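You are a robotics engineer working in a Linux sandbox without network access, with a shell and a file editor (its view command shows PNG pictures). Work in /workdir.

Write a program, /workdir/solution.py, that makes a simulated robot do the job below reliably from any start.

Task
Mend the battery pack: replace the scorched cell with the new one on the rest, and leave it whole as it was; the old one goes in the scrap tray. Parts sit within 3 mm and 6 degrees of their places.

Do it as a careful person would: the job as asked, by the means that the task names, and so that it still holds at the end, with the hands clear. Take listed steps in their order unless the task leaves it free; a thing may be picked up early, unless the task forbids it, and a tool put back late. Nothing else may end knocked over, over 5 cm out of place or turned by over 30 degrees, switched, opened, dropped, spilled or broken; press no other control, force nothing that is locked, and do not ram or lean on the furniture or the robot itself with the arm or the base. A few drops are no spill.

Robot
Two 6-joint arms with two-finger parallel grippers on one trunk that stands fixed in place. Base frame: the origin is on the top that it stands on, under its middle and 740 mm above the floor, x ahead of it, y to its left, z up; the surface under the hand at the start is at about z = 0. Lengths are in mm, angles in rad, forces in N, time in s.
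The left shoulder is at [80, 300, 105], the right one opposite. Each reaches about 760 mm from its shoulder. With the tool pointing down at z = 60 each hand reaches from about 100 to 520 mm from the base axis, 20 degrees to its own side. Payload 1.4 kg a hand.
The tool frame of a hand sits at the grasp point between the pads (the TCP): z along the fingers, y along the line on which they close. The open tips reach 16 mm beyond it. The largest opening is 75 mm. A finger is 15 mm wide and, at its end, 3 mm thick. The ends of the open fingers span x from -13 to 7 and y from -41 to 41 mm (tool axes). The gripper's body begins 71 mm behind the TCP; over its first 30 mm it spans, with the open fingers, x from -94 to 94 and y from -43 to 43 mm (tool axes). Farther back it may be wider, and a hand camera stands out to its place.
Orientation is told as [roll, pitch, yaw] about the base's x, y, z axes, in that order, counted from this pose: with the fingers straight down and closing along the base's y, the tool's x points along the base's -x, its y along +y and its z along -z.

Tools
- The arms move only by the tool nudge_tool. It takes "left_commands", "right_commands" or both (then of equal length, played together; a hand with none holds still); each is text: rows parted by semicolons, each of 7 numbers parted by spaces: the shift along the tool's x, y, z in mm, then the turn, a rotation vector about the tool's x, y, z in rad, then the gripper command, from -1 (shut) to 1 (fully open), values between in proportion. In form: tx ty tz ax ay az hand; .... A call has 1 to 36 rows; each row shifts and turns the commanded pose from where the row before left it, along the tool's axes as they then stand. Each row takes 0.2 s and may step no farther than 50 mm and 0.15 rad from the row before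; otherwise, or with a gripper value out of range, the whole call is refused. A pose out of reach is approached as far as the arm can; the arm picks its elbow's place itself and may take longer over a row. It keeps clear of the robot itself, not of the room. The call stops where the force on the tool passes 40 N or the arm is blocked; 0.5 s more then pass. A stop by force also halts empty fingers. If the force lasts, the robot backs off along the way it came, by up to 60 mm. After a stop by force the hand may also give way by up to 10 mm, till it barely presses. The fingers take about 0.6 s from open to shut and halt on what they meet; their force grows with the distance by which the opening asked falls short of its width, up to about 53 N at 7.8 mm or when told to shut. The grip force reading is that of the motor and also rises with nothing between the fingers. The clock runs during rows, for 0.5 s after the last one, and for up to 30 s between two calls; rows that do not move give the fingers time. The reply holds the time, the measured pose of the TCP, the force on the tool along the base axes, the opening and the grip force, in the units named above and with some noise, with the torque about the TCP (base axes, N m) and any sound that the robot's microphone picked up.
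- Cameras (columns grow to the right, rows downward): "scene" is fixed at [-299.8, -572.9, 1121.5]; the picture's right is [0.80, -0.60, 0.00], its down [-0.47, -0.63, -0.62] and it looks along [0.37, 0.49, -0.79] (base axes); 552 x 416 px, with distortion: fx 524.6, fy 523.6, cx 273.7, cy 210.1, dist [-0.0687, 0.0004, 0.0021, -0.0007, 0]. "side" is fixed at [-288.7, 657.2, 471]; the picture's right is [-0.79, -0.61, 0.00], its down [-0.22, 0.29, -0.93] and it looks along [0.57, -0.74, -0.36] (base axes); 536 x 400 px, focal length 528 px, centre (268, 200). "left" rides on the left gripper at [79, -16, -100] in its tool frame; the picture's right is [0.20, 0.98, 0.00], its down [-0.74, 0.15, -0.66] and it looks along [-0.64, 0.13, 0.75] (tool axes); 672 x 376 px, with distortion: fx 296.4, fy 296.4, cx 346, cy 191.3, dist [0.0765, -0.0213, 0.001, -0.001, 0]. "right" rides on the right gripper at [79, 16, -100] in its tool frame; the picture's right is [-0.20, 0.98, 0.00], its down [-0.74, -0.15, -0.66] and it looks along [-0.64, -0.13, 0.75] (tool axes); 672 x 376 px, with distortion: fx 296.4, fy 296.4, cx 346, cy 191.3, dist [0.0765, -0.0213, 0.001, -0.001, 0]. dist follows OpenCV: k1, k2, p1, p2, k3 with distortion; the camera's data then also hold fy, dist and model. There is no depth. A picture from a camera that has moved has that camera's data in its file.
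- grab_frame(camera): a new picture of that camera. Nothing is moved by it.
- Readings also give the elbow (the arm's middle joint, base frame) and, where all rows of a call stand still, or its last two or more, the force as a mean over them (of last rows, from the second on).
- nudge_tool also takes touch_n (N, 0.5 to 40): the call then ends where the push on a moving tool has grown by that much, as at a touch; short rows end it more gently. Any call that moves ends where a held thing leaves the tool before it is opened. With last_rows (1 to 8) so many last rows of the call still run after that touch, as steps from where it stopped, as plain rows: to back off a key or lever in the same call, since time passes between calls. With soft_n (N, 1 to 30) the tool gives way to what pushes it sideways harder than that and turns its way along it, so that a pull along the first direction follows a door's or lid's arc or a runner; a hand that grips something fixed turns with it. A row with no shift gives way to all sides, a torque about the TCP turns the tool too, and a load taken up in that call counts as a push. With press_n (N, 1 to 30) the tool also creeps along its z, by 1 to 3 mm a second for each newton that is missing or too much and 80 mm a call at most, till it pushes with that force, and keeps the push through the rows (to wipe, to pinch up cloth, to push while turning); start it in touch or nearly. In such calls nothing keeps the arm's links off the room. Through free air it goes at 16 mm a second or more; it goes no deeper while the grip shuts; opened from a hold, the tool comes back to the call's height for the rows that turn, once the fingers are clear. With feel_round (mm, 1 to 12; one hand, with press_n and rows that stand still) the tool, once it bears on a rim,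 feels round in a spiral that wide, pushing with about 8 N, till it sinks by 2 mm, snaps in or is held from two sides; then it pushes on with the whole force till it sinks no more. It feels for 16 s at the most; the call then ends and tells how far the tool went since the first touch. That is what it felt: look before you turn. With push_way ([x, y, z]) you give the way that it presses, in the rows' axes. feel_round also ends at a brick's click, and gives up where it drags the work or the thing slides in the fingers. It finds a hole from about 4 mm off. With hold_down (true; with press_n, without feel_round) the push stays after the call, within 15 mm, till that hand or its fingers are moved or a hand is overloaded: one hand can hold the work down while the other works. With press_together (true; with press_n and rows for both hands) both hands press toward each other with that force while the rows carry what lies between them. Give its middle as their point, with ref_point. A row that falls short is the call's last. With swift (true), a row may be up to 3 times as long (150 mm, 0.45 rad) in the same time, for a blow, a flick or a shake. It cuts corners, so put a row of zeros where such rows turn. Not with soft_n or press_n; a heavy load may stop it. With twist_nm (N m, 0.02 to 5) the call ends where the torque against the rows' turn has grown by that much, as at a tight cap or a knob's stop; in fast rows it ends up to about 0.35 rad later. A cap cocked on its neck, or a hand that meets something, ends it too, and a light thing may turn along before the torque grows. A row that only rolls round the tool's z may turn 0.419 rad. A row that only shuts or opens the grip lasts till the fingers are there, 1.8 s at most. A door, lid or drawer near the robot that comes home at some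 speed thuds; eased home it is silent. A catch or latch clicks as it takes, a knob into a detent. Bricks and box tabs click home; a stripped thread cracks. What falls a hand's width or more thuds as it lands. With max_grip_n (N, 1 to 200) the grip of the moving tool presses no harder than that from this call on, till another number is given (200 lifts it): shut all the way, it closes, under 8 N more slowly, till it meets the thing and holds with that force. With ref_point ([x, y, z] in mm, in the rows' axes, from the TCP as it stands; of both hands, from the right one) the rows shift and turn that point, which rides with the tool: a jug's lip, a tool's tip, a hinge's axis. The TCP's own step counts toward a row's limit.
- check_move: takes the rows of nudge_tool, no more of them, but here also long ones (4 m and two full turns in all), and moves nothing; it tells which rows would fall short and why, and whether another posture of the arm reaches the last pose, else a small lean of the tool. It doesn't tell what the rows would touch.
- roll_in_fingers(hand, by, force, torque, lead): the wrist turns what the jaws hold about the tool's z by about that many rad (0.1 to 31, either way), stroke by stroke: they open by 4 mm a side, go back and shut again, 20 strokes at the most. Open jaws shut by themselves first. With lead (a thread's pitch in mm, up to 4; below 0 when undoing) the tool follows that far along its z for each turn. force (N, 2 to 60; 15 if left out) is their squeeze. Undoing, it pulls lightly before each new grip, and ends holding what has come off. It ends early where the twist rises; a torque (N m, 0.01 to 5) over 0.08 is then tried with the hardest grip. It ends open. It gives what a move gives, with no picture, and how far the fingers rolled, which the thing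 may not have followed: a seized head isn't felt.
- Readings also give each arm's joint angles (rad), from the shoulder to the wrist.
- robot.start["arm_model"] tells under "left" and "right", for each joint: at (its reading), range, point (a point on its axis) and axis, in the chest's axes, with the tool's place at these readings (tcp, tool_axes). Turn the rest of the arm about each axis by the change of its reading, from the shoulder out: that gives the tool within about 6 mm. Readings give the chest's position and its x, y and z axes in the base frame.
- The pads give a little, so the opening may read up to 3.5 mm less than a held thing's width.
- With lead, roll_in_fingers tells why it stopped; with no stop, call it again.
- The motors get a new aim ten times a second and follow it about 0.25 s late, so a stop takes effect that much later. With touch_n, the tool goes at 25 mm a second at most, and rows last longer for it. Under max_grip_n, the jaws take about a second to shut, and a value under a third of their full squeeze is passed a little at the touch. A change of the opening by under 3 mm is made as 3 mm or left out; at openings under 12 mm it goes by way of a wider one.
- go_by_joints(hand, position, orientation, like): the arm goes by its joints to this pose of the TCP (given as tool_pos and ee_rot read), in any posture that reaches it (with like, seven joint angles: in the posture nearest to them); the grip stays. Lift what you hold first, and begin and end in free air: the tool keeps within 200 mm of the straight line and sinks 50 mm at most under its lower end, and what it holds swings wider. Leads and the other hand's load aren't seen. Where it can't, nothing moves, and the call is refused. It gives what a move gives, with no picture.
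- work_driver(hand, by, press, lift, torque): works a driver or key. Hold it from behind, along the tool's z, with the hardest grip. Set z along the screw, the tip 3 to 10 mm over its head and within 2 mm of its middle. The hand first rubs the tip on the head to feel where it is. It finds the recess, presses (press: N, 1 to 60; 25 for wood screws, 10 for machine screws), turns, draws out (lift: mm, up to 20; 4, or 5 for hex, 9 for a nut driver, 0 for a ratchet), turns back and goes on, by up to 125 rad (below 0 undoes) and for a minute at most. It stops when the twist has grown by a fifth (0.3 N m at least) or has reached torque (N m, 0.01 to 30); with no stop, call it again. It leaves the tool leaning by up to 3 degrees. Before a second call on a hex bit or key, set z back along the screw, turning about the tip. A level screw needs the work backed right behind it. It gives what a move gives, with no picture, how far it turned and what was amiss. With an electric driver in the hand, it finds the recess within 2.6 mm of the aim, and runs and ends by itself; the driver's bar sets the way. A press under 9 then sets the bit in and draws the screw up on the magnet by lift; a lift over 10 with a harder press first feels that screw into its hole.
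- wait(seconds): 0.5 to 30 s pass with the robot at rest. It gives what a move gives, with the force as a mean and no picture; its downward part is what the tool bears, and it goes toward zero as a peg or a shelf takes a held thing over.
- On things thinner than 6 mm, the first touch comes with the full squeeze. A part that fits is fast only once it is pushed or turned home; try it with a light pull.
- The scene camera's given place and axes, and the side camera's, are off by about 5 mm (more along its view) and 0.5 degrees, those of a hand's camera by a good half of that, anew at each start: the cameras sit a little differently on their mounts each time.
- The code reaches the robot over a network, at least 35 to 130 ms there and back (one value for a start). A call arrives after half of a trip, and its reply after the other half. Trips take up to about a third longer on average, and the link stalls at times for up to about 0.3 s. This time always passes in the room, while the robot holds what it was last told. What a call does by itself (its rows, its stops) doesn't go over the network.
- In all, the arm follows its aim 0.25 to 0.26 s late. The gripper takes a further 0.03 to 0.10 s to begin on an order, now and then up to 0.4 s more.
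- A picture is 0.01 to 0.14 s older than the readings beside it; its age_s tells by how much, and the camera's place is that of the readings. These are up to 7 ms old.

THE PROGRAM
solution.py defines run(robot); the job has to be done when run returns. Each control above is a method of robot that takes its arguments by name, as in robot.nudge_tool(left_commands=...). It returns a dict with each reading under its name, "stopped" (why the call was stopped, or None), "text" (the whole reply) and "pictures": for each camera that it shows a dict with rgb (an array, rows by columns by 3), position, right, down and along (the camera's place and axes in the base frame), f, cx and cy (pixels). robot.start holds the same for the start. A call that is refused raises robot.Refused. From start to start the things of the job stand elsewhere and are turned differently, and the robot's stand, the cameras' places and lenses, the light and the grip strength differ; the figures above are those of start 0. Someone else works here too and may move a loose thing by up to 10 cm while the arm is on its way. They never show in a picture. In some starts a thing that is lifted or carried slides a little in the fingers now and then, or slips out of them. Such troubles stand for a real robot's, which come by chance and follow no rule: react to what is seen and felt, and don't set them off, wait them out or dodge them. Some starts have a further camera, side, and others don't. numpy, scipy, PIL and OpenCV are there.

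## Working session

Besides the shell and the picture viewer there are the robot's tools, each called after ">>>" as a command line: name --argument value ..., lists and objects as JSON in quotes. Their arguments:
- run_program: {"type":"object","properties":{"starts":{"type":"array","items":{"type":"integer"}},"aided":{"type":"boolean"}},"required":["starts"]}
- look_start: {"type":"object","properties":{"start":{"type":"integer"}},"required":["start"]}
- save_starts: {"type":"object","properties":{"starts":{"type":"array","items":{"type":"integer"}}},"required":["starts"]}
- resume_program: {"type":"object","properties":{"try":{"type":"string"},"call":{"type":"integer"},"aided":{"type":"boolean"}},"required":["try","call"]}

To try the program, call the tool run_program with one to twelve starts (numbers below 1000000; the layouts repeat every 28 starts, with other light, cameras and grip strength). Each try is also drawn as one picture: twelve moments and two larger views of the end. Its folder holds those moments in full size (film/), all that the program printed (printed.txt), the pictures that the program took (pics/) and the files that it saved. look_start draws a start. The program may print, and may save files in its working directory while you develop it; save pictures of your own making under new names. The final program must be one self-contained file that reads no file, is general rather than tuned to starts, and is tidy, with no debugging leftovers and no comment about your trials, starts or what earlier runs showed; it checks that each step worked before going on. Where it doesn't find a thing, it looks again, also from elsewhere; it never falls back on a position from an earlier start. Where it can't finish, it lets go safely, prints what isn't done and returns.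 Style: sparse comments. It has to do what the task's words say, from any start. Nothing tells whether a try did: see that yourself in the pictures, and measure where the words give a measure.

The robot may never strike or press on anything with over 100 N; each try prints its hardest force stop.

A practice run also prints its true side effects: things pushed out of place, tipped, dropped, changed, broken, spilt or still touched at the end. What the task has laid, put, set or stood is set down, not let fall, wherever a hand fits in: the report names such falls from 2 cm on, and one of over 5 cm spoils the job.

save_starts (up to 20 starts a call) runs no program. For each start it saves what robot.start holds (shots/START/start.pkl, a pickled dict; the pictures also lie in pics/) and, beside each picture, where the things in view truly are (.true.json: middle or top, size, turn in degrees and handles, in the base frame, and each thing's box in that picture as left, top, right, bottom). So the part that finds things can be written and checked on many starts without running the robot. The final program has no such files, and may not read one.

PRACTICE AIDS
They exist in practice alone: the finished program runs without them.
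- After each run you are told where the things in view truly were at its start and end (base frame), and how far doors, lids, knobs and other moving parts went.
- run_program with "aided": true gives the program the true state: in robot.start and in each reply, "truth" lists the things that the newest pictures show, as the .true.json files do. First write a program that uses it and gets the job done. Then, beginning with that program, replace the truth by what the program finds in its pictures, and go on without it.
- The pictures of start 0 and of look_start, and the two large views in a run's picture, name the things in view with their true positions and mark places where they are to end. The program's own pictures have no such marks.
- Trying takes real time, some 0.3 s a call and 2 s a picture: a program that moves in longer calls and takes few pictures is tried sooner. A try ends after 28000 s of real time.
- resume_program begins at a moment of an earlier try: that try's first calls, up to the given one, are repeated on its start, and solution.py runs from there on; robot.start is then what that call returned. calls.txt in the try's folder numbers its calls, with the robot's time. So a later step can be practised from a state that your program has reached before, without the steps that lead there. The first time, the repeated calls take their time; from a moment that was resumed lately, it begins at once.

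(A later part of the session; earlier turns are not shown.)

```bash
cd /workdir; cat runs/068_start3036/printed.txt; ls runs/068_start3036/pics/*.png | xargs -n1 basename | tr '\n' ' '; cat dev/pm.py; awk '{printf "%s:%s:%s ", $1, $2, substr($4,1,4)}' runs/068_start3036/calls.txt | cut -c1400-5200
```

```text
Could not take out the scorched cell this time: the pack is not where it was.
Could not take out the scorched cell this time: the scorched cell sits too tight.
Could not take out the scorched cell this time: the scorched cell sits too tight.
Could not take out the scorched cell this time: the pack is not where it was.
Could not take out the scorched cell this time: the scorched cell sits too tight.
Could not take out the scorched cell this time: the pack is not where it was.
Could not take out the scorched cell this time: the pack is not where it was.
Could not take out the scorched cell this time: the pack is not where it was.
Could not take out the scorched cell this time: the pack is not where it was.
Could not take out the scorched cell this time: the pack is not where it was.
Not done: take out the scorched cell, and all that follows.
000_left.png 000_right.png 000_scene.png 000_side.png 008_left.png 010_left.png 013_left.png 015_left.png 020_right.png 022_right.png 025_right.png 027_right.png 032_right.png 034_right.png 043_right.png 049_right.png 053_left.png 055_left.png 060_right.png 063_right.png 078_left.png 081_right.png 087_right.png 090_right.png 092_right.png 098_left.png 100_left.png 113_right.png 117_left.png 122_left.png 126_right.png 128_right.png 135_right.png 140_right.png 143_right.png 145_right.png 147_right.png 153_left.png 155_left.png 157_left.png 163_right.png 165_right.png 167_right.png 173_left.png 175_left.png 177_left.png 179_left.png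 195_right.png 198_right.png 203_left.png 205_left.png 207_left.png 209_left.png 226_right.png 228_right.png 233_left.png 239_right.png 241_right.png 243_right.png 247_left.png 249_left.png 252_left.png 254_left.png 270_right.png 272_right.png 274_right.png 278_left.png 284_right.png 286_right.png 288_right.png 292_left.png 298_right.png 300_right.png 302_right.png 307_left.png 313_right.png 315_right.png 317_right.png 321_left.png 327_right.png 329_right.png 331_right.png 336_left.png import glob,cv2,numpy as np,os,sys
run,a,b=sys.argv[1],int(sys.argv[2]),int(sys.argv[3])
fs=[f for f in sorted(glob.glob('/workdir/runs/%s/pics/*.png'%run)) if a<=int(os.path.basename(f)[:3])<=b]
ims=[]
for f in fs[:24]:
    im=cv2.resize(cv2.imread(f),(400,224),interpolation=cv2.INTER_AREA); cv2.putText(im,os.path.basename(f)[:-4],(4,16),0,.5,(0,255,255),1); ims.append(im)
while len(ims)%4: ims.append(ims[0]*0)
cv2.imwrite('/workdir/v/a.png',np.vstack([np.hstack(ims[i:i+4]) for i in range(0,len(ims),4)])); print(len(fs))
45.3:nudg 104:245.3:grab 105:247.7:nudg 106:247.7:grab 107:248.8:nudg 108:250.5:nudg 109:252.1:nudg 110:254.0:nudg 111:256.5:nudg 112:256.6:grab 113:258.7:nudg 114:260.7:nudg 115:262.2:nudg 116:264.1:nudg 117:264.2:grab 118:269.5:nudg 119:269.6:grab 120:274.4:nudg 121:274.4:grab 122:276.9:nudg 123:277.0:grab 124:278.1:nudg 125:279.9:nudg 126:281.6:nudg 127:288.0:nudg 128:288.0:grab 129:290.6:nudg 130:290.7:grab 131:292.8:nudg 132:292.9:grab 133:295.4:nudg 134:297.4:nudg 135:303.4:nudg 136:305.6:nudg 137:305.6:grab 138:309.8:nudg 139:309.9:grab 140:312.5:nudg 141:312.5:grab 142:313.7:nudg 143:315.4:nudg 144:317.2:nudg 145:323.5:nudg 146:323.6:grab 147:326.1:nudg 148:326.2:grab 149:328.3:nudg 150:328.4:grab 151:330.3:nudg 152:330.4:grab 153:331.5:nudg 154:333.4:nudg 155:335.0:nudg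 156:336.1:nudg 157:337.3:nudg 158:338.4:nudg 159:340.1:nudg 160:341.6:nudg 161:343.8:nudg 162:345.7:nudg 163:346.5:go_b 164:347.3:go_b 165:355.9:nudg 166:357.4:nudg 167:357.4:grab 168:360.0:nudg 169:360.1:grab 170:361.3:nudg 171:363.0:nudg 172:364.8:nudg 173:370.9:nudg 174:371.0:grab 175:373.5:nudg 176:373.6:grab 177:375.8:nudg 178:375.8:grab 179:377.8:nudg 180:377.9:grab 181:379.1:nudg 182:381.0:nudg 183:382.6:nudg 184:383.7:nudg 185:384.9:nudg 186:386.0:nudg 187:387.7:nudg 188:389.2:nudg 189:391.4:nudg 190:393.3:nudg 191:394.1:go_b 192:394.8:go_b 193:403.3:nudg 194:404.9:nudg 195:404.9:grab 196:407.6:nudg 197:407.6:grab 198:408.9:nudg 199:410.6:nudg 200:412.4:nudg 201:418.5:nudg 202:418.6:grab 203:421.2:nudg 204:423.1:nudg 205:429.7:nudg 206:432.0:nudg 207:432.1:grab 208:436.8:nudg 209:436.8:grab 210:439.4:nudg 211:439.5:grab 212:441.5:nudg 213:443.2:nudg 214:449.4:nudg 215:449.5:grab 216:452.0:nudg 217:452.1:grab 218:454.5:nudg 219:454.7:grab 220:456.7:nudg 221:456.8:grab 222:458.3:nudg 223:460.2:nudg 224:461.8:nudg 225:462.9:nudg 226:464.1:nudg 227:465.2:nudg 228:466.8:nudg 229:468.4:nudg 230:470.3:nudg 231:472.3:nudg 232:473.1:go_b 233:473.8:go_b 234:479.9:nudg 235:482.4:nudg 236:482.4:grab 237:487.0:nudg 238:487.1:grab 239:489.8:nudg 240:489.8:grab 241:491.8:nudg 242:493.5:nudg 243:499.7:nudg 244:499.7:grab 245:502.1:nudg 246:504.0:nudg 247:510.3:nudg 248:512.5:nudg 249:512.5:grab 250:517.2:nudg 251:517.3:grab 252:519.9:nudg 253:520.0:grab 254:522.0:nudg 255:523.7:nudg 256:529.9:nudg 257:529.9:grab 258:532.3:nudg 259:534.3:nudg 260:540.6:nudg 261:542.7:nudg 262:542.8:grab 263:547.8:nudg 264:547.9:grab 265:550.4:nudg 266:550.5:grab 267:551.6:nudg 268:553.4:nudg 269:555.1:nudg 270:561.3:nudg 271:561.3:grab 272:563.7:nudg 273:565.6:nudg 274:572.0:nudg 275:574.1:nudg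 276:574.2:grab 277:578.8:nudg 278:578.8:grab 279:581.4:nudg 280:581.5:grab 281:583.5:nudg 282:585.3:nudg 283:591.5:nudg 284:591.5:grab 285:594.0:nudg 286:595.9:nudg 287:602.2:nudg 288:604.4:nudg 289:604.5:grab 290:609.2:nudg 291:609.3:grab 292:611.9:nudg 293:611.9:grab 294:613.1:nudg 295:614.8:nudg 296:616.6:nudg 297:622.9:nudg 298:622.9:grab 299:625.5:nudg 300:627.4:nudg 301:633.6:nudg 302:640.8:nudg 
```

View /workdir/runs/068_start3036/film.png

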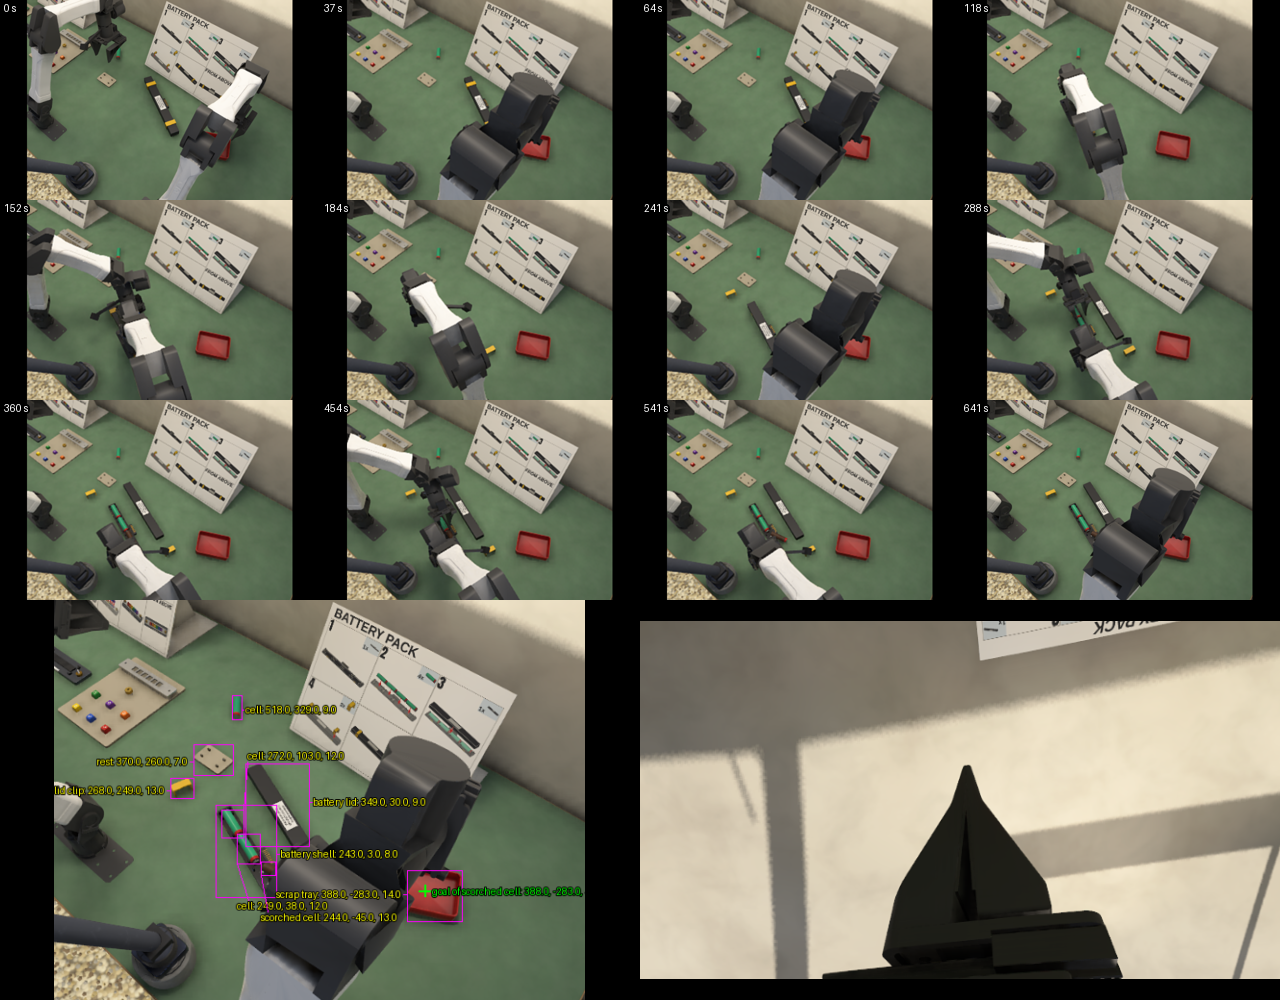

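```bash
cd /workdir && ls && ls tries 2>/dev/null | tail -15; wc -l src/*.py solution.py; cmp solution.py dev/solution_final6.py && echo same
```

```text
__pycache__
build.sh
dev
pics
runs
shots
solution.py
src
start0
truth.txt
v
   123 src/a_base.py
   239 src/b_arm.py
   120 src/c_view.py
   110 src/d_parts.py
   426 src/e_scene.py
   349 src/f_plan.py
   627 src/g_task.py
  1994 solution.py
  3988 total
same
```

```bash
cd /workdir && cat src/g_task.py
```

```text
# ---------------------------------------------------------------- the job

SURVEY = [(-0.15, 1.95), (0.25, 1.0), (0, -1.0), (0.1, -1.9)]
WORTH_MOVING, MISSES_IN_A_ROW, MISSES_IN_ALL = 1.0, 10, 40
LID_TRIES = [(0, 0.3), (0, 0.3), (0, 1.4), (0, -0.8), (1.2, 0.3), (-1.2, 0.3)]
CELL_SPANS = np.linspace((-20, 27, -31), (20, 31, -27), 8).T
TRAY_SEATS = [(0, shift(z=13) @ turn(Z, angle)) for angle in np.arange(12) * np.pi / 6]


class Job:
    def __init__(self, robot):
        self.robot = robot
        self.arms = left, right = [Arm(robot, 'left', 1), Arm(robot, 'right', -1)]
        left.other, right.other = right, left
        self.scene = Scene(self.arms)
        self.done, self.origin, self.benches, self.misses = set(), None, [], 0

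    # Looking

    def look(self, arm, wanted=(), pictures=None):
        view = View((pictures or self.robot.grab_frame(camera=arm.name)['pictures'])[arm.name], arm)
        self.scene.observe(view, [self.scene.root(part) for part in wanted])
        return view

    def confirm(self, arm, part):
        view, root = self.look(arm, [part]), self.scene.root(part)
        if root.seen is not view:
            root.seen = None
            raise Setback('the %s is not where it was' % root.name)

    def survey(self, wanted, pictures=None):
        """Looks all over the table from above."""
        scene = self.scene
        first = [scene.shell] * (scene.shell in wanted)
        views = [self.look(arm, first, pictures) for arm in self.arms if pictures]
        for arm in self.arms:
            self.go_home(arm)
        for arm in self.arms:
            for wrist in SURVEY:
                arm.follow([mirrored(arm, np.r_[-0.65, -0.25, -0.27, 1.48, wrist])], 40)
                views.append(self.look(arm, first))
            self.go_home(arm)
        for view in views:
            scene.age(view.arm, view.q)
            for part in wanted:
                if part is not scene.shell:
                    scene.track(view, part, part.seen is None)
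            scene.chart(view)

    def view_of(self, point, eyes, across=False):
        """Looks at a point from a side other than those of the earlier looks."""
        cost, *plan = plan_view(self.scene, point, eyes, across)
        if cost > UNFIT:
            raise Setback('there is no place to look from')
        arm, q = plan
        self.go_home(arm.other)
        self.travel(arm, q)
        eyes.append((arm.pose() @ arm.mount)[:3, 3])
        return arm

    def find(self, part):
        part, eyes = self.scene.root(part), []
        while part.seen is None and part.local is not None and len(eyes) < 3:
            point = self.scene.pose(part)[:3, 3]
            if plan_view(self.scene, point, eyes, False)[0] > UNFIT:
                break
            self.look(self.view_of(point, eyes), [part])
        if part.seen is None:
            self.survey([part])
        if part.seen is None:
            raise Setback('the %s is not to be seen' % part.name)

    def inspect(self):
        """Tells which bay holds the scorched cell, and which way each cell points."""
        scene, eyes = self.scene, []
        sums = np.zeros((len(BAYS), 3, 2))
        scene.put(scene.contents, scene.shell, shift(), SEATED)
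        self.find(scene.shell)
        for x in (0, 70, -70, 0):
            view = self.look(self.view_of(apply(scene.pose(scene.shell), [x, 0, 12]), eyes, True), [scene.shell])
            facing = offset(scene.pose(scene.shell) @ BAYS[0], scene.camera(view))[1:3]
            y, z = 8.5 * facing / norm(facing)
            for i, bay in enumerate(BAYS):
                sums[i] += [view.greenness(scene.patch(view, bay[0, 3] + span, (y - 3, y, y + 3), 12 + z))
                            for span in CELL_SPANS]
            middles, fronts, backs = (sums[..., 1] / (sums[..., 0] + 0.01)).T
            ways = backs - fronts
            if sums[..., 0].min() > 0.5 and (middles < 0.3).sum() == 1 and abs(ways).min() > 0.25:
                for cell, i in zip([scene.old] + scene.cells, np.argsort(middles)):
                    cell.seat = BAYS[i] @ turn(Z, np.pi * (ways[i] < 0))
                    scene.put(cell, scene.shell, cell.seat, SEATED * [4, 1, 1, 1, 1, 1])
                scene.new.seat, scene.contents.parent, scene.contents.local = scene.old.seat, None, None
                return scene.track(view, scene.shell, True)
        scene.shell.seen = None
        raise Setback('the scorched cell was not made out')

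    # Moving

    def travel(self, arm, q):
        if q is None:
            raise Setback('a pose is out of reach')
        arm.follow(Space(self.scene, arm, max(arm.width, arm.opening)).path(q), 25 if self.scene.load(arm) else 38)

    def go_home(self, arm):
        if not arm.in_step:
            arm.reset_aim()
        if abs(arm.q - mirrored(arm, HOME)).max() > 0.1:
            arm.opening = 0
            self.travel(arm, mirrored(arm, HOME))

    def over(self, arm, T, height):
        """A load comes and goes straight up and down, an empty hand along its fingers."""
        return (raised if self.scene.load(arm) else backed)(T, height)

    def rise(self, arm, height=HOVER, leave=raised):
        goals = (leave(arm.pose(), height * share) for share in (1, 0.8, 0.6, 0.4))
        arm.line(next((goal for goal in goals if arm.joints(goal) is not None), arm.pose()), 12, free=False)

    def hover(self, arm, part, tool, height=HOVER):
        """Brings the tool over its pose in the part's frame, following the part by sight."""
        scene = self.scene
        scene.target = arm, scene.pose(part) @ tool
        high = arm.joints(self.over(arm, scene.pose(part) @ tool, height + 25))
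        higher = self.misses % 2 == 1 or not scene.load(arm)
        extra = 25 * (higher and Space(scene, arm, arm.opening).cost(high) < 2)
        for _ in range(4):
            self.travel(arm, arm.joints(self.over(arm, scene.pose(part) @ tool, height + extra)))
            self.confirm(arm, part)
            goal = scene.pose(part) @ tool
            if Space(scene, arm, arm.width, scene.shell, True, part).work(goal, exits=()) > UNFIT:
                raise Setback('the %s has to be reached another way' % part.name)
            error = offset(self.over(arm, goal, height + extra), arm.pose())
            if norm(error[:3]) < 12 and norm(error[3:]) < 0.1:
                return
        raise Setback('the hand did not come to rest over the %s' % part.name)

    def descend(self, arm, part, tool, height, tolerance):
        for first in (True, False):
            before = self.over(arm, self.scene.pose(part) @ tool, height)
            arm.line(before, 12)
            if self.look(arm, [part]) is self.scene.root(part).seen or not first:
                break
            arm.line(self.over(arm, self.scene.pose(part) @ tool, HOVER), 12)
            self.confirm(arm, part)
        goal = self.over(arm, self.scene.pose(part) @ tool, height)
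        if norm((goal - before)[:3, 3]) > 12:
            raise Setback('the %s has moved' % part.name)
        arm.settle(goal, tolerance)

    # Handling

    def close_on(self, arm, part, tool, opening):
        scene, arm.opening = self.scene, opening
        self.hover(arm, part, tool)
        self.descend(arm, part, tool, 22, 1.2)
        arm.line(scene.pose(part) @ tool, 8)
        arm.settle(scene.pose(part) @ tool, 1.5, tries=3)
        if norm(offset(scene.pose(part) @ tool, arm.pose())[:3]) > (6 if part.round and not part.parent else 4):
            raise Setback('the fingers did not get round the %s' % part.name)
        arm.grip(0)
        if not -4 < arm.width - part.width(tool) < 2:
            arm.held_width = 0
            raise Setback('the fingers missed the %s' % part.name)
        scene.shake(scene.root(part), 1.5)

    def held_as(self, arm, part, grasp, local):
        """Where the part lies in the fingers that have just shut on it."""
        error = offset(arm.pose() @ inverse(grasp), self.scene.pose(part))
        closing = abs(local[1, :3]).round()
        return local @ twist(error * np.r_[1 - closing, closing])

    def take(self, arm, part, local):
        self.scene.bare |= self.scene.distances(self.scene.family(part)) < 15
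        self.scene.put(part, arm, local, IN_HAND)
        arm.weight, part.dropped = part.weight, False

    def release(self, arm, parent, local, spread):
        arm.ease_off()
        self.scene.put(self.scene.load(arm), parent, local, spread)
        arm.let_go()
        self.rise(arm)

    def came_free(self, arm):
        with contextlib.suppress(Setback):
            low = HOVER + 25 - arm.pose()[2, 3]
            if not self.scene.load(arm) and arm.opening == 0 and arm.width > 5:
                arm.let_go()
            if low > 15:
                self.rise(arm, low, raised if self.scene.load(arm) else backed)
            return True

    def withdraw(self):
        """Brings both hands up into free air, a pulling one first."""
        order = sorted(self.arms, key=lambda arm: -arm.force)
        for arm in order:
            with contextlib.suppress(Setback):
                arm.ease_off()
        stuck = [arm for arm in order if not self.came_free(arm)]
        for arm in stuck:
            with contextlib.suppress(Setback):
                if arm.other not in stuck:
                    self.go_home(arm.other)
            self.came_free(arm)
        for arm in self.arms:
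            if not arm.in_step:
                arm.reset_aim()

    def goal_cost(self, arm, part, local, base, seats):
        return min(plan_place(self.scene, arm, part, local, base, seats)[0], RELAY) if seats else 0

    def best_grasp(self, part, pose, base, seats):
        return plan_pick(self.scene, part, pose, lambda arm, local: self.goal_cost(arm, part, local, base, seats))

    def pick(self, part, base=None, seats=()):
        """Takes a loose part, if possible so that it can go straight to one of the seats."""
        self.find(part)
        cost, *plan = self.best_grasp(part, self.scene.pose(part), base, seats)
        if cost > UNFIT and part.round:
            cost, *plan = plan_pick(self.scene, part, self.scene.pose(part), lambda arm, local: 0, far_grasps)
        if cost > UNFIT:
            part.seen = None
            raise Setback('the %s is out of reach' % part.name)
        arm, grasp, local = plan
        self.go_home(arm.other)
        self.close_on(arm, part, grasp, opening_for(part, grasp))
        self.take(arm, part, self.held_as(arm, part, grasp, local))
        if part is self.scene.shell:
            self.origin = self.origin or (arm, arm.q, part.local)
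        self.rise(arm)

    def hold_down(self, arm, part, hold, opening):
        arm.opening = opening
        if opening:
            self.close_on(arm, part, hold, opening)
        else:
            self.hover(arm, part, hold)
            self.descend(arm, part, hold, 12, 1.0)
            arm.line(raised(self.scene.pose(part) @ hold, -2), 6, free=False)
        arm.push(-HARDEST, rows=5)

    def pull_out(self, part, base=None, seats=()):
        """One hand holds the pack down while the other pulls the part out of its seat."""
        scene = self.scene
        self.find(scene.shell)
        cost, *plan = plan_pull(scene, part, lambda arm, local: self.goal_cost(arm, part, local, base, seats) / 6)
        if cost > UNFIT:
            self.done.discard(scene.shell)
            raise Setback('both hands do not fit in at the %s' % part.name)
        puller, grasp, local, (held, hold, opening) = plan
        holder = puller.other
        self.go_home(puller)
        self.hold_down(holder, held, hold, opening)
        self.close_on(puller, part, grasp, opening_for(part, grasp))
        gap = (holder.pose() - scene.pose(held) @ hold)[:3, 3]
        if norm(gap[:2]) > 13 or gap[2] < -18:
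            raise Setback('the holding fingers slid off')
        local, q, start = self.held_as(puller, part, grasp, local), puller.q, puller.pose()
        pressed = holder.pose()[2, 3]
        for force in np.linspace(0, HARDEST, 10)[2:]:
            # As the part comes free, the hand may leap so fast that the robot stops it.
            with contextlib.suppress(Setback):
                puller.push(force, q, 2)
            yielded = max(holder.pose()[2, 3] - pressed, 0)
            lift = puller.pose()[2, 3] - start[2, 3] - 2.2 * yielded
            if lift > 22 or yielded > 4 or not puller.force:
                break
        if puller.emptied() or 10 < lift <= 22:
            scene.drop(part)
            raise Setback('the %s did not come out cleanly' % part.name)
        if lift <= 22:
            scene.tight = True
            self.done.discard(scene.shell)
            raise Setback('the %s sits too tight' % part.name)
        self.take(puller, part, local)
        with contextlib.suppress(Shortfall):
            puller.line(raised(start, HOVER), 15, free=False)
        self.withdraw()
        scene.shake(scene.shell, 3)
        self.look(holder, [scene.shell])

    def lay_down(self, arm, base, seat):
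        """Sets the held part down on the table or in the tray."""
        scene, part = self.scene, self.scene.load(arm)
        if base:
            self.hover(arm, base, seat @ inverse(part.local))
        else:
            scene.target = arm, seat @ inverse(part.local)
            self.travel(arm, arm.joints(raised(seat @ inverse(part.local), HOVER)))
            self.look(arm, [part])
        goal = scene.pose(base) @ seat @ inverse(part.local)
        arm.line(raised(goal, 10), 10)
        arm.settle(raised(goal, 10), 2.5, apply(part.local, part.ends()), 3)
        arm.line(raised(goal, -4), 5, free=False)
        floor = part.lowest(goal @ part.local)
        # A part that could not be seen in the fingers may hang lower than thought.
        if (scene.pose(part) - goal @ part.local)[2, 3] > 13 + (0 if part.seen else 5 * min(self.misses, 2)):
            scene.bare &= norm(MAP - goal[:3, 3] * [1, 1, 0]) > 30
            raise Setback('something lies under the %s' % part.name)
        self.release(arm, None, raised(part.flat(scene.pose(part)), floor), LAID)
        self.look(arm, [part])

    def park(self, part, base=None, seats=()):
        """Lays the held part on bare table, from where it can go on to one of the seats."""
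        scene, arm = self.scene, part.parent
        self.go_home(arm.other)
        space, options = Space(scene, arm, arm.width + 14, alone=True), []
        near = scene.pose(part)
        if seats:
            near = shift(*([330, 0, 0] - near[:3, 3])) @ near
        elif part in scene.clips:
            near = scene.pose(scene.shell) @ shift(2.2 * part.seat[0, 3])
        for cost, spot in free_spots(scene, part, near)[:2000]:
            if len(options) == 40:
                break
            cost += space.work(spot @ inverse(part.local))
            if cost < UNFIT:
                options.append((cost, spot))
        if seats:
            options = [(cost + self.best_grasp(part, spot, base, seats)[0], spot) for cost, spot in options]
        cost, *spot = cheapest(options)
        if cost > UNFIT:
            raise Setback('there is no room to put the %s down' % part.name)
        self.lay_down(arm, None, *spot)

    def set_down_here(self, part):
        """Lowers the held part till it meets whatever lies below, and lets go."""
        arm, start = part.parent, part.parent.pose()
        for depth in np.arange(10, part.lowest(self.scene.pose(part)) + 20, 10):
            arm.line(raised(start, -depth), 5, free=False)
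            if (arm.pose() - start)[2, 3] + depth > 12:
                break
        self.release(arm, None, self.scene.pose(part), ASKEW)

    def fetch(self, part, base, seats):
        """Gets the part into a hand that can take it to a seat, by way of the table if need be."""
        for _ in range(4):
            if base:
                self.find(base)
            if part.parent not in self.arms:
                self.pick(part, base, seats)
            cost, *seat = plan_place(self.scene, part.parent, part, part.local, base, seats)
            if cost < RELAY:
                self.go_home(part.parent.other)
                return part.parent, *seat
            self.park(part, base, seats)
        raise Setback('no grasp takes the %s to its place' % part.name)

    def move(self, part, seats, base=None):
        arm, seat = self.fetch(part, base, seats)
        self.lay_down(arm, base, seat)

    def lower(self, arm, part, seat, entry, clearance):
        """Lowers the held part so that it is exactly over its seat at the height where it enters."""
        goal = self.scene.pose(self.scene.shell) @ seat @ inverse(part.local)
        q = arm.joints(raised(goal, entry))
        if q is None:
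            raise Setback('a pose is out of reach')
        q[1] += clearance / jacobian(arm.side, q)[2, 1]
        arm.line(arm.pose(q), 10)
        arm.settle(arm.pose(q), 0.5, apply(part.local, part.ends()), 8)
        arm.dip(clearance + 4, 4)

    def misfit(self, part, seat):
        """How far the part's ends are from their places in the pack."""
        pose = inverse(self.scene.pose(self.scene.shell) @ seat) @ self.scene.pose(part)
        return apply(pose, part.ends()) - part.ends()

    def press_in(self, arm, part, seat, force):
        scene, arm.sounds = self.scene, ''
        arm.line(scene.pose(scene.shell) @ seat @ inverse(part.local), 4, free=False)
        q = arm.q
        for share in (0.35, 0.6, 0.8, 1) if force > 10 else (1,):
            if not arm.sounds:
                arm.push(-force * share, q, 2)
        arm.push(-3)
        scene.shake(scene.shell, 1)
        scene.P = scene.loosened(part, SLID / 5, arm.pose())

    # Steps

    def bring_pack(self):
        """Puts the pack where both hands can work on it, unless it lies well enough."""
        pack = self.scene.shell
        if pack.parent is None:
            self.find(pack)
            self.benches = plan_bench(self.scene)
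        if pack.parent or self.benches[0][0] > WORTH_MOVING:
            self.move(pack, self.benches)
        self.done.add(pack)

    def take_off_clip(self):
        scene = self.scene
        if scene.shell not in self.done or self.misses > 1:
            self.bring_pack()
        clips = [clip for clip in scene.clips if clip.parent is scene.shell]
        self.pull_out(min(clips, key=lambda clip: plan_pull(scene, clip)[0]))

    def return_pack(self):
        scene, (arm, q, local) = self.scene, self.origin
        spots = [(0, scene.shell.flat(arm.pose(q) @ local))]
        if on_map(scene.distances([scene.tray]), apply(spots[0][1], np.linspace(*scene.shell.ends()))).min() < 20:
            spots = free_spots(scene, scene.shell, spots[0][1], 3)[:20]
        self.move(scene.shell, spots)
        self.origin = None

    def take_off_lid(self):
        scene, lid = self.scene, self.scene.lid
        self.pick(lid, None, varied(lid, free_spots(scene, lid, scene.pose(lid)), 80, 30))

    def in_tray(self):
        scene = self.scene
        self.find(scene.tray)
        self.find(scene.old)
        return (abs(offset(scene.pose(scene.tray), scene.pose(scene.old))[:3]) < (52, 37, 30)).all()

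    def scrap_old_cell(self):
        if self.scene.old.parent or not self.in_tray():
            self.move(self.scene.old, TRAY_SEATS, self.scene.tray)
        self.done.add(self.scene.old)
        self.scene.old.dropped = False

    def check_tray(self):
        scene = self.scene
        scene.tray.seen = scene.old.seen = None
        if not self.in_tray():
            self.done.remove(scene.old)
            raise Setback('the scorched cell is not in the tray')
        self.done.add(scene.tray)

    def insert_new_cell(self):
        scene, cell = self.scene, self.scene.new
        arm, seat = self.fetch(cell, scene.shell, [(0, cell.seat)])
        self.hover(arm, scene.shell, seat @ inverse(cell.local))
        self.descend(arm, scene.shell, seat @ inverse(cell.local), 22, 2)
        self.lower(arm, cell, seat, 12, 7)
        self.press_in(arm, cell, seat, 30)
        self.release(arm, scene.shell, seat, SEATED)
        self.check_new_cell()

    def check_new_cell(self):
        """Measures the height of the cell's ends from the side."""
        scene, cell = self.scene, self.scene.new
        arm = self.view_of(scene.pose(cell)[:3, 3], [], True)
        scene.put(cell, scene.shell, cell.seat, SEATED * [5, 2, 20, 1, 100, 10])
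        if self.look(arm, [cell]) is not cell.seen or self.misfit(cell, cell.seat)[:, 2].max() > 3:
            raise Setback('the new cell is not home')
        scene.put(cell, scene.shell, cell.seat, SEATED * [4, 1, 2, 1, 10, 1])
        self.done.add(cell)

    def press_new_cell(self):
        """Presses on the higher end of a cell that has not gone home; if that does not help, takes it out again."""
        scene, cell = self.scene, self.scene.new
        if self.misses % 3 == 0:
            return self.pull_out(cell, scene.shell, [(0, cell.seat)])
        place = np.clip(300 * cell.local[2, 0], -15, 15)
        scene.put(cell, scene.shell, cell.seat, SEATED)
        spaces = [Space(scene, arm, 0, scene.shell, alone=True) for arm in self.arms]
        holds = [hold for _, hold, _ in presses_on(cell, range(-20, 21, 10))]
        cost, arm, hold = cheapest((space.work(scene.pose(cell) @ hold, -FIRM, [backed]) + abs(hold[0, 3] - place) / 8,
                                    space.arm, hold) for space in spaces for hold in holds)
        if cost > UNFIT:
            raise Setback('the new cell is out of reach')
        self.go_home(arm.other)
        self.hold_down(arm, cell, raised(hold, 4), 0)
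        self.withdraw()
        self.check_new_cell()

    def close_lid(self):
        scene, lid = self.scene, self.scene.lid
        if lid.dropped:
            self.pick(lid, scene.shell, [(0, lid.seat)])
        arm, seat = self.fetch(lid, scene.shell, [(0, lid.seat)])
        self.hover(arm, scene.shell, plan_aside(scene, arm, seat @ inverse(lid.local)), 0)
        arm.line(raised(scene.pose(scene.shell) @ seat @ inverse(lid.local), 30), 12)
        x, y = LID_TRIES[self.misses % len(LID_TRIES)]
        way = scene.plug.local[1, 1] if scene.plug in scene.known() else (-1) ** self.misses
        self.lower(arm, lid, shift(x, way * y) @ seat, 8, 10)
        # The rim may catch on the connector: it slides off that, or else the clips draw it off.
        self.press_in(arm, lid, shift(y=-2.5 * way) @ seat, 8)
        self.look(arm, [lid])
        if self.misfit(lid, seat)[:, 2].max() > 4.5:
            raise Setback('the lid did not go on')
        self.release(arm, scene.shell, seat, SEATED)
        self.done.add(lid)

    def stand_up(self, clip):
        """Gives a fallen clip a quarter turn: the hand takes it leaning one way and sets it down leaning the other."""
        scene, pose = self.scene, self.scene.pose(clip)
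        if clip.parent is None:
            axis = pose[:3, 1] if pose[2, 2] < -0.7 else np.cross(pose[:3, 2], [0, 0, 1])
            clip.handle = inverse(pose) @ raised(shift(*pose[:3, 3]) @ turn(Z, np.arctan2(-axis[0], axis[1])), 3)
        seats = [(cost / 2 + risk, clip.resting(shift(*spot[:3, 3]) @ turn(Z, angle) @ turn(Y, np.pi / 2 - short)
                                                @ inverse(clip.handle)))
                 for cost, spot in varied(clip, free_spots(scene, clip, pose), 90, 6)
                 for angle in np.arange(12) * np.pi / 6 for short, risk in ((0.15, 0), (0.3, 2.5))]
        self.move(clip, seats)

    def stands(self, clip):
        """Whether the clip is upright, or was so when the hand took it."""
        if clip.parent:
            return np.allclose(clip.handle, np.eye(4))
        self.find(clip)
        clip.handle = np.eye(4)
        return self.scene.pose(clip)[2, 2] > 0.7

    def retrieve(self, part):
        """Goes on with a part that has slipped on its way out of the pack."""
        scene = self.scene
        self.find(part)
        pose = inverse(scene.pose(scene.shell) @ part.seat) @ scene.pose(part)
        if part is scene.lid:
            self.take_off_lid()
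        elif norm(pose[:3, 3] * [1, 1, 0.5]) < 7 and abs(pose[0, 0]) > 0.97:
            scene.put(part, scene.shell, part.seat, SEATED * 3)
            part.dropped = False
        elif part is scene.old:
            self.scrap_old_cell()
        elif self.stands(part):
            self.pick(part)
        else:
            self.stand_up(part)

    def clip_on(self, clip):
        scene, pack = self.scene, self.scene.shell
        # If the first clip keeps failing, the lid may lie askew and is put on afresh.
        if self.misses > 2 and clip.parent and self.done.isdisjoint(scene.clips):
            self.done.remove(scene.lid)
            return scene.drop(scene.lid)
        if not self.stands(clip):
            return self.stand_up(clip)
        arm, seat = self.fetch(clip, pack, [(0, clip.seat)] + [(4, clip.seat @ turn(Z, np.pi))] * (self.misses > 6))
        self.hover(arm, pack, seat @ inverse(clip.local))
        for x, y in (0, 0), (0, 0), (1.5, 1), (-1.5, -1):
            self.descend(arm, pack, seat @ inverse(clip.local), 30, 3)
            self.lower(arm, clip, shift(x, y) @ seat, 22, 7)
            arm.line(raised(scene.pose(pack) @ shift(x) @ seat @ inverse(clip.local), 4), 6, free=False)
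            if self.misfit(clip, seat)[:, 2].mean() < 13:
                self.look(arm, [pack])
                arm.settle(raised(scene.pose(pack) @ shift(x) @ seat @ inverse(clip.local), 3), 0.8)
                self.press_in(arm, clip, shift(x) @ seat, HARDEST)
                if arm.sounds:
                    self.done.add(clip)
                    return self.release(arm, pack, seat, SEATED * 3)
            scene.P = scene.loosened(clip, SLID / 5, arm.pose())
        raise Setback('a clip did not snap home')

    def next_step(self):
        """What is to be done next, in words and as a function; None when all is done."""
        scene = self.scene
        held = next((part for part in scene.parts if part.parent in self.arms), None)
        if held is scene.lid and scene.new not in self.done or held in scene.clips and scene.lid not in self.done:
            return 'put the %s aside' % held.name, lambda: self.park(held)
        if scene.new not in self.done:
            for part in [scene.lid, scene.old] + scene.clips:
                if part.dropped:
                    return 'take up the fallen %s' % part.name, lambda: self.retrieve(part)
            if any(clip.parent is scene.shell for clip in scene.clips):
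                return 'take off a clip', self.take_off_clip
            if scene.lid.parent is scene.shell:
                return 'take off the lid', self.take_off_lid
            if scene.old.seat is None:
                return 'find the scorched cell', self.inspect
            if scene.old.parent is scene.shell:
                return 'take out the scorched cell', lambda: self.pull_out(scene.old, scene.tray, TRAY_SEATS)
            if scene.old not in self.done:
                return 'lay the scorched cell in the tray', self.scrap_old_cell
            if scene.new.parent is scene.shell:
                return 'press the new cell home', self.press_new_cell
            return 'put in the new cell', self.insert_new_cell
        if scene.lid not in self.done:
            return 'put on the lid', self.close_lid
        for clip in sorted(scene.clips, key=lambda clip: clip is not held):
            if clip not in self.done:
                return 'put on a clip', lambda: self.clip_on(clip)
        if self.origin is not None:
            return 'put the pack back', self.return_pack
        if scene.old not in self.done:
            return 'lay the scorched cell in the tray', self.scrap_old_cell
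        if scene.tray not in self.done:
            return 'check the tray', self.check_tray

    def recover(self):
        scene = self.scene
        for arm in self.arms:
            if arm.emptied():
                arm.held_width = arm.weight = 0
                if scene.load(arm):
                    scene.drop(scene.load(arm))
        self.withdraw()
        if scene.shell.local is not None:
            scene.shake(scene.shell, 3)

    def attempt(self, task, action):
        scene = self.scene
        scene.target = None
        try:
            action()
            scene.failed, self.misses = [], 0
        except (Setback, np.linalg.LinAlgError) as setback:
            print('Could not %s this time: %s.' % (task, setback))
            scene.failed += [scene.target] if scene.target else []
            self.misses += 1
            self.recover()

    def finish(self):
        """Sets down whatever is still held, at worst where it is, and takes both hands away."""
        for arm in self.arms:
            for action in [self.park] * 3 + [self.set_down_here] * 2:
                if part := self.scene.load(arm):
                    self.attempt('set the %s down' % part.name, lambda: action(part))
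        for arm in self.arms * 2:
            if not self.scene.load(arm):
                self.attempt('take the %s hand away' % arm.name, lambda: self.go_home(arm))

    def run(self):
        wanted = [self.scene.shell, self.scene.tray, self.scene.new]
        self.attempt('look around', lambda: self.survey(wanted, self.robot.start['pictures']))
        setbacks = 0
        while (step := self.next_step()) and self.misses < MISSES_IN_A_ROW and setbacks < MISSES_IN_ALL:
            self.attempt(*step)
            setbacks += self.misses > 0
        self.finish()
        print('Not done: %s, and all that follows.' % step[0] if step else 'The pack is mended.')


def run(robot):
    Job(robot).run()
```

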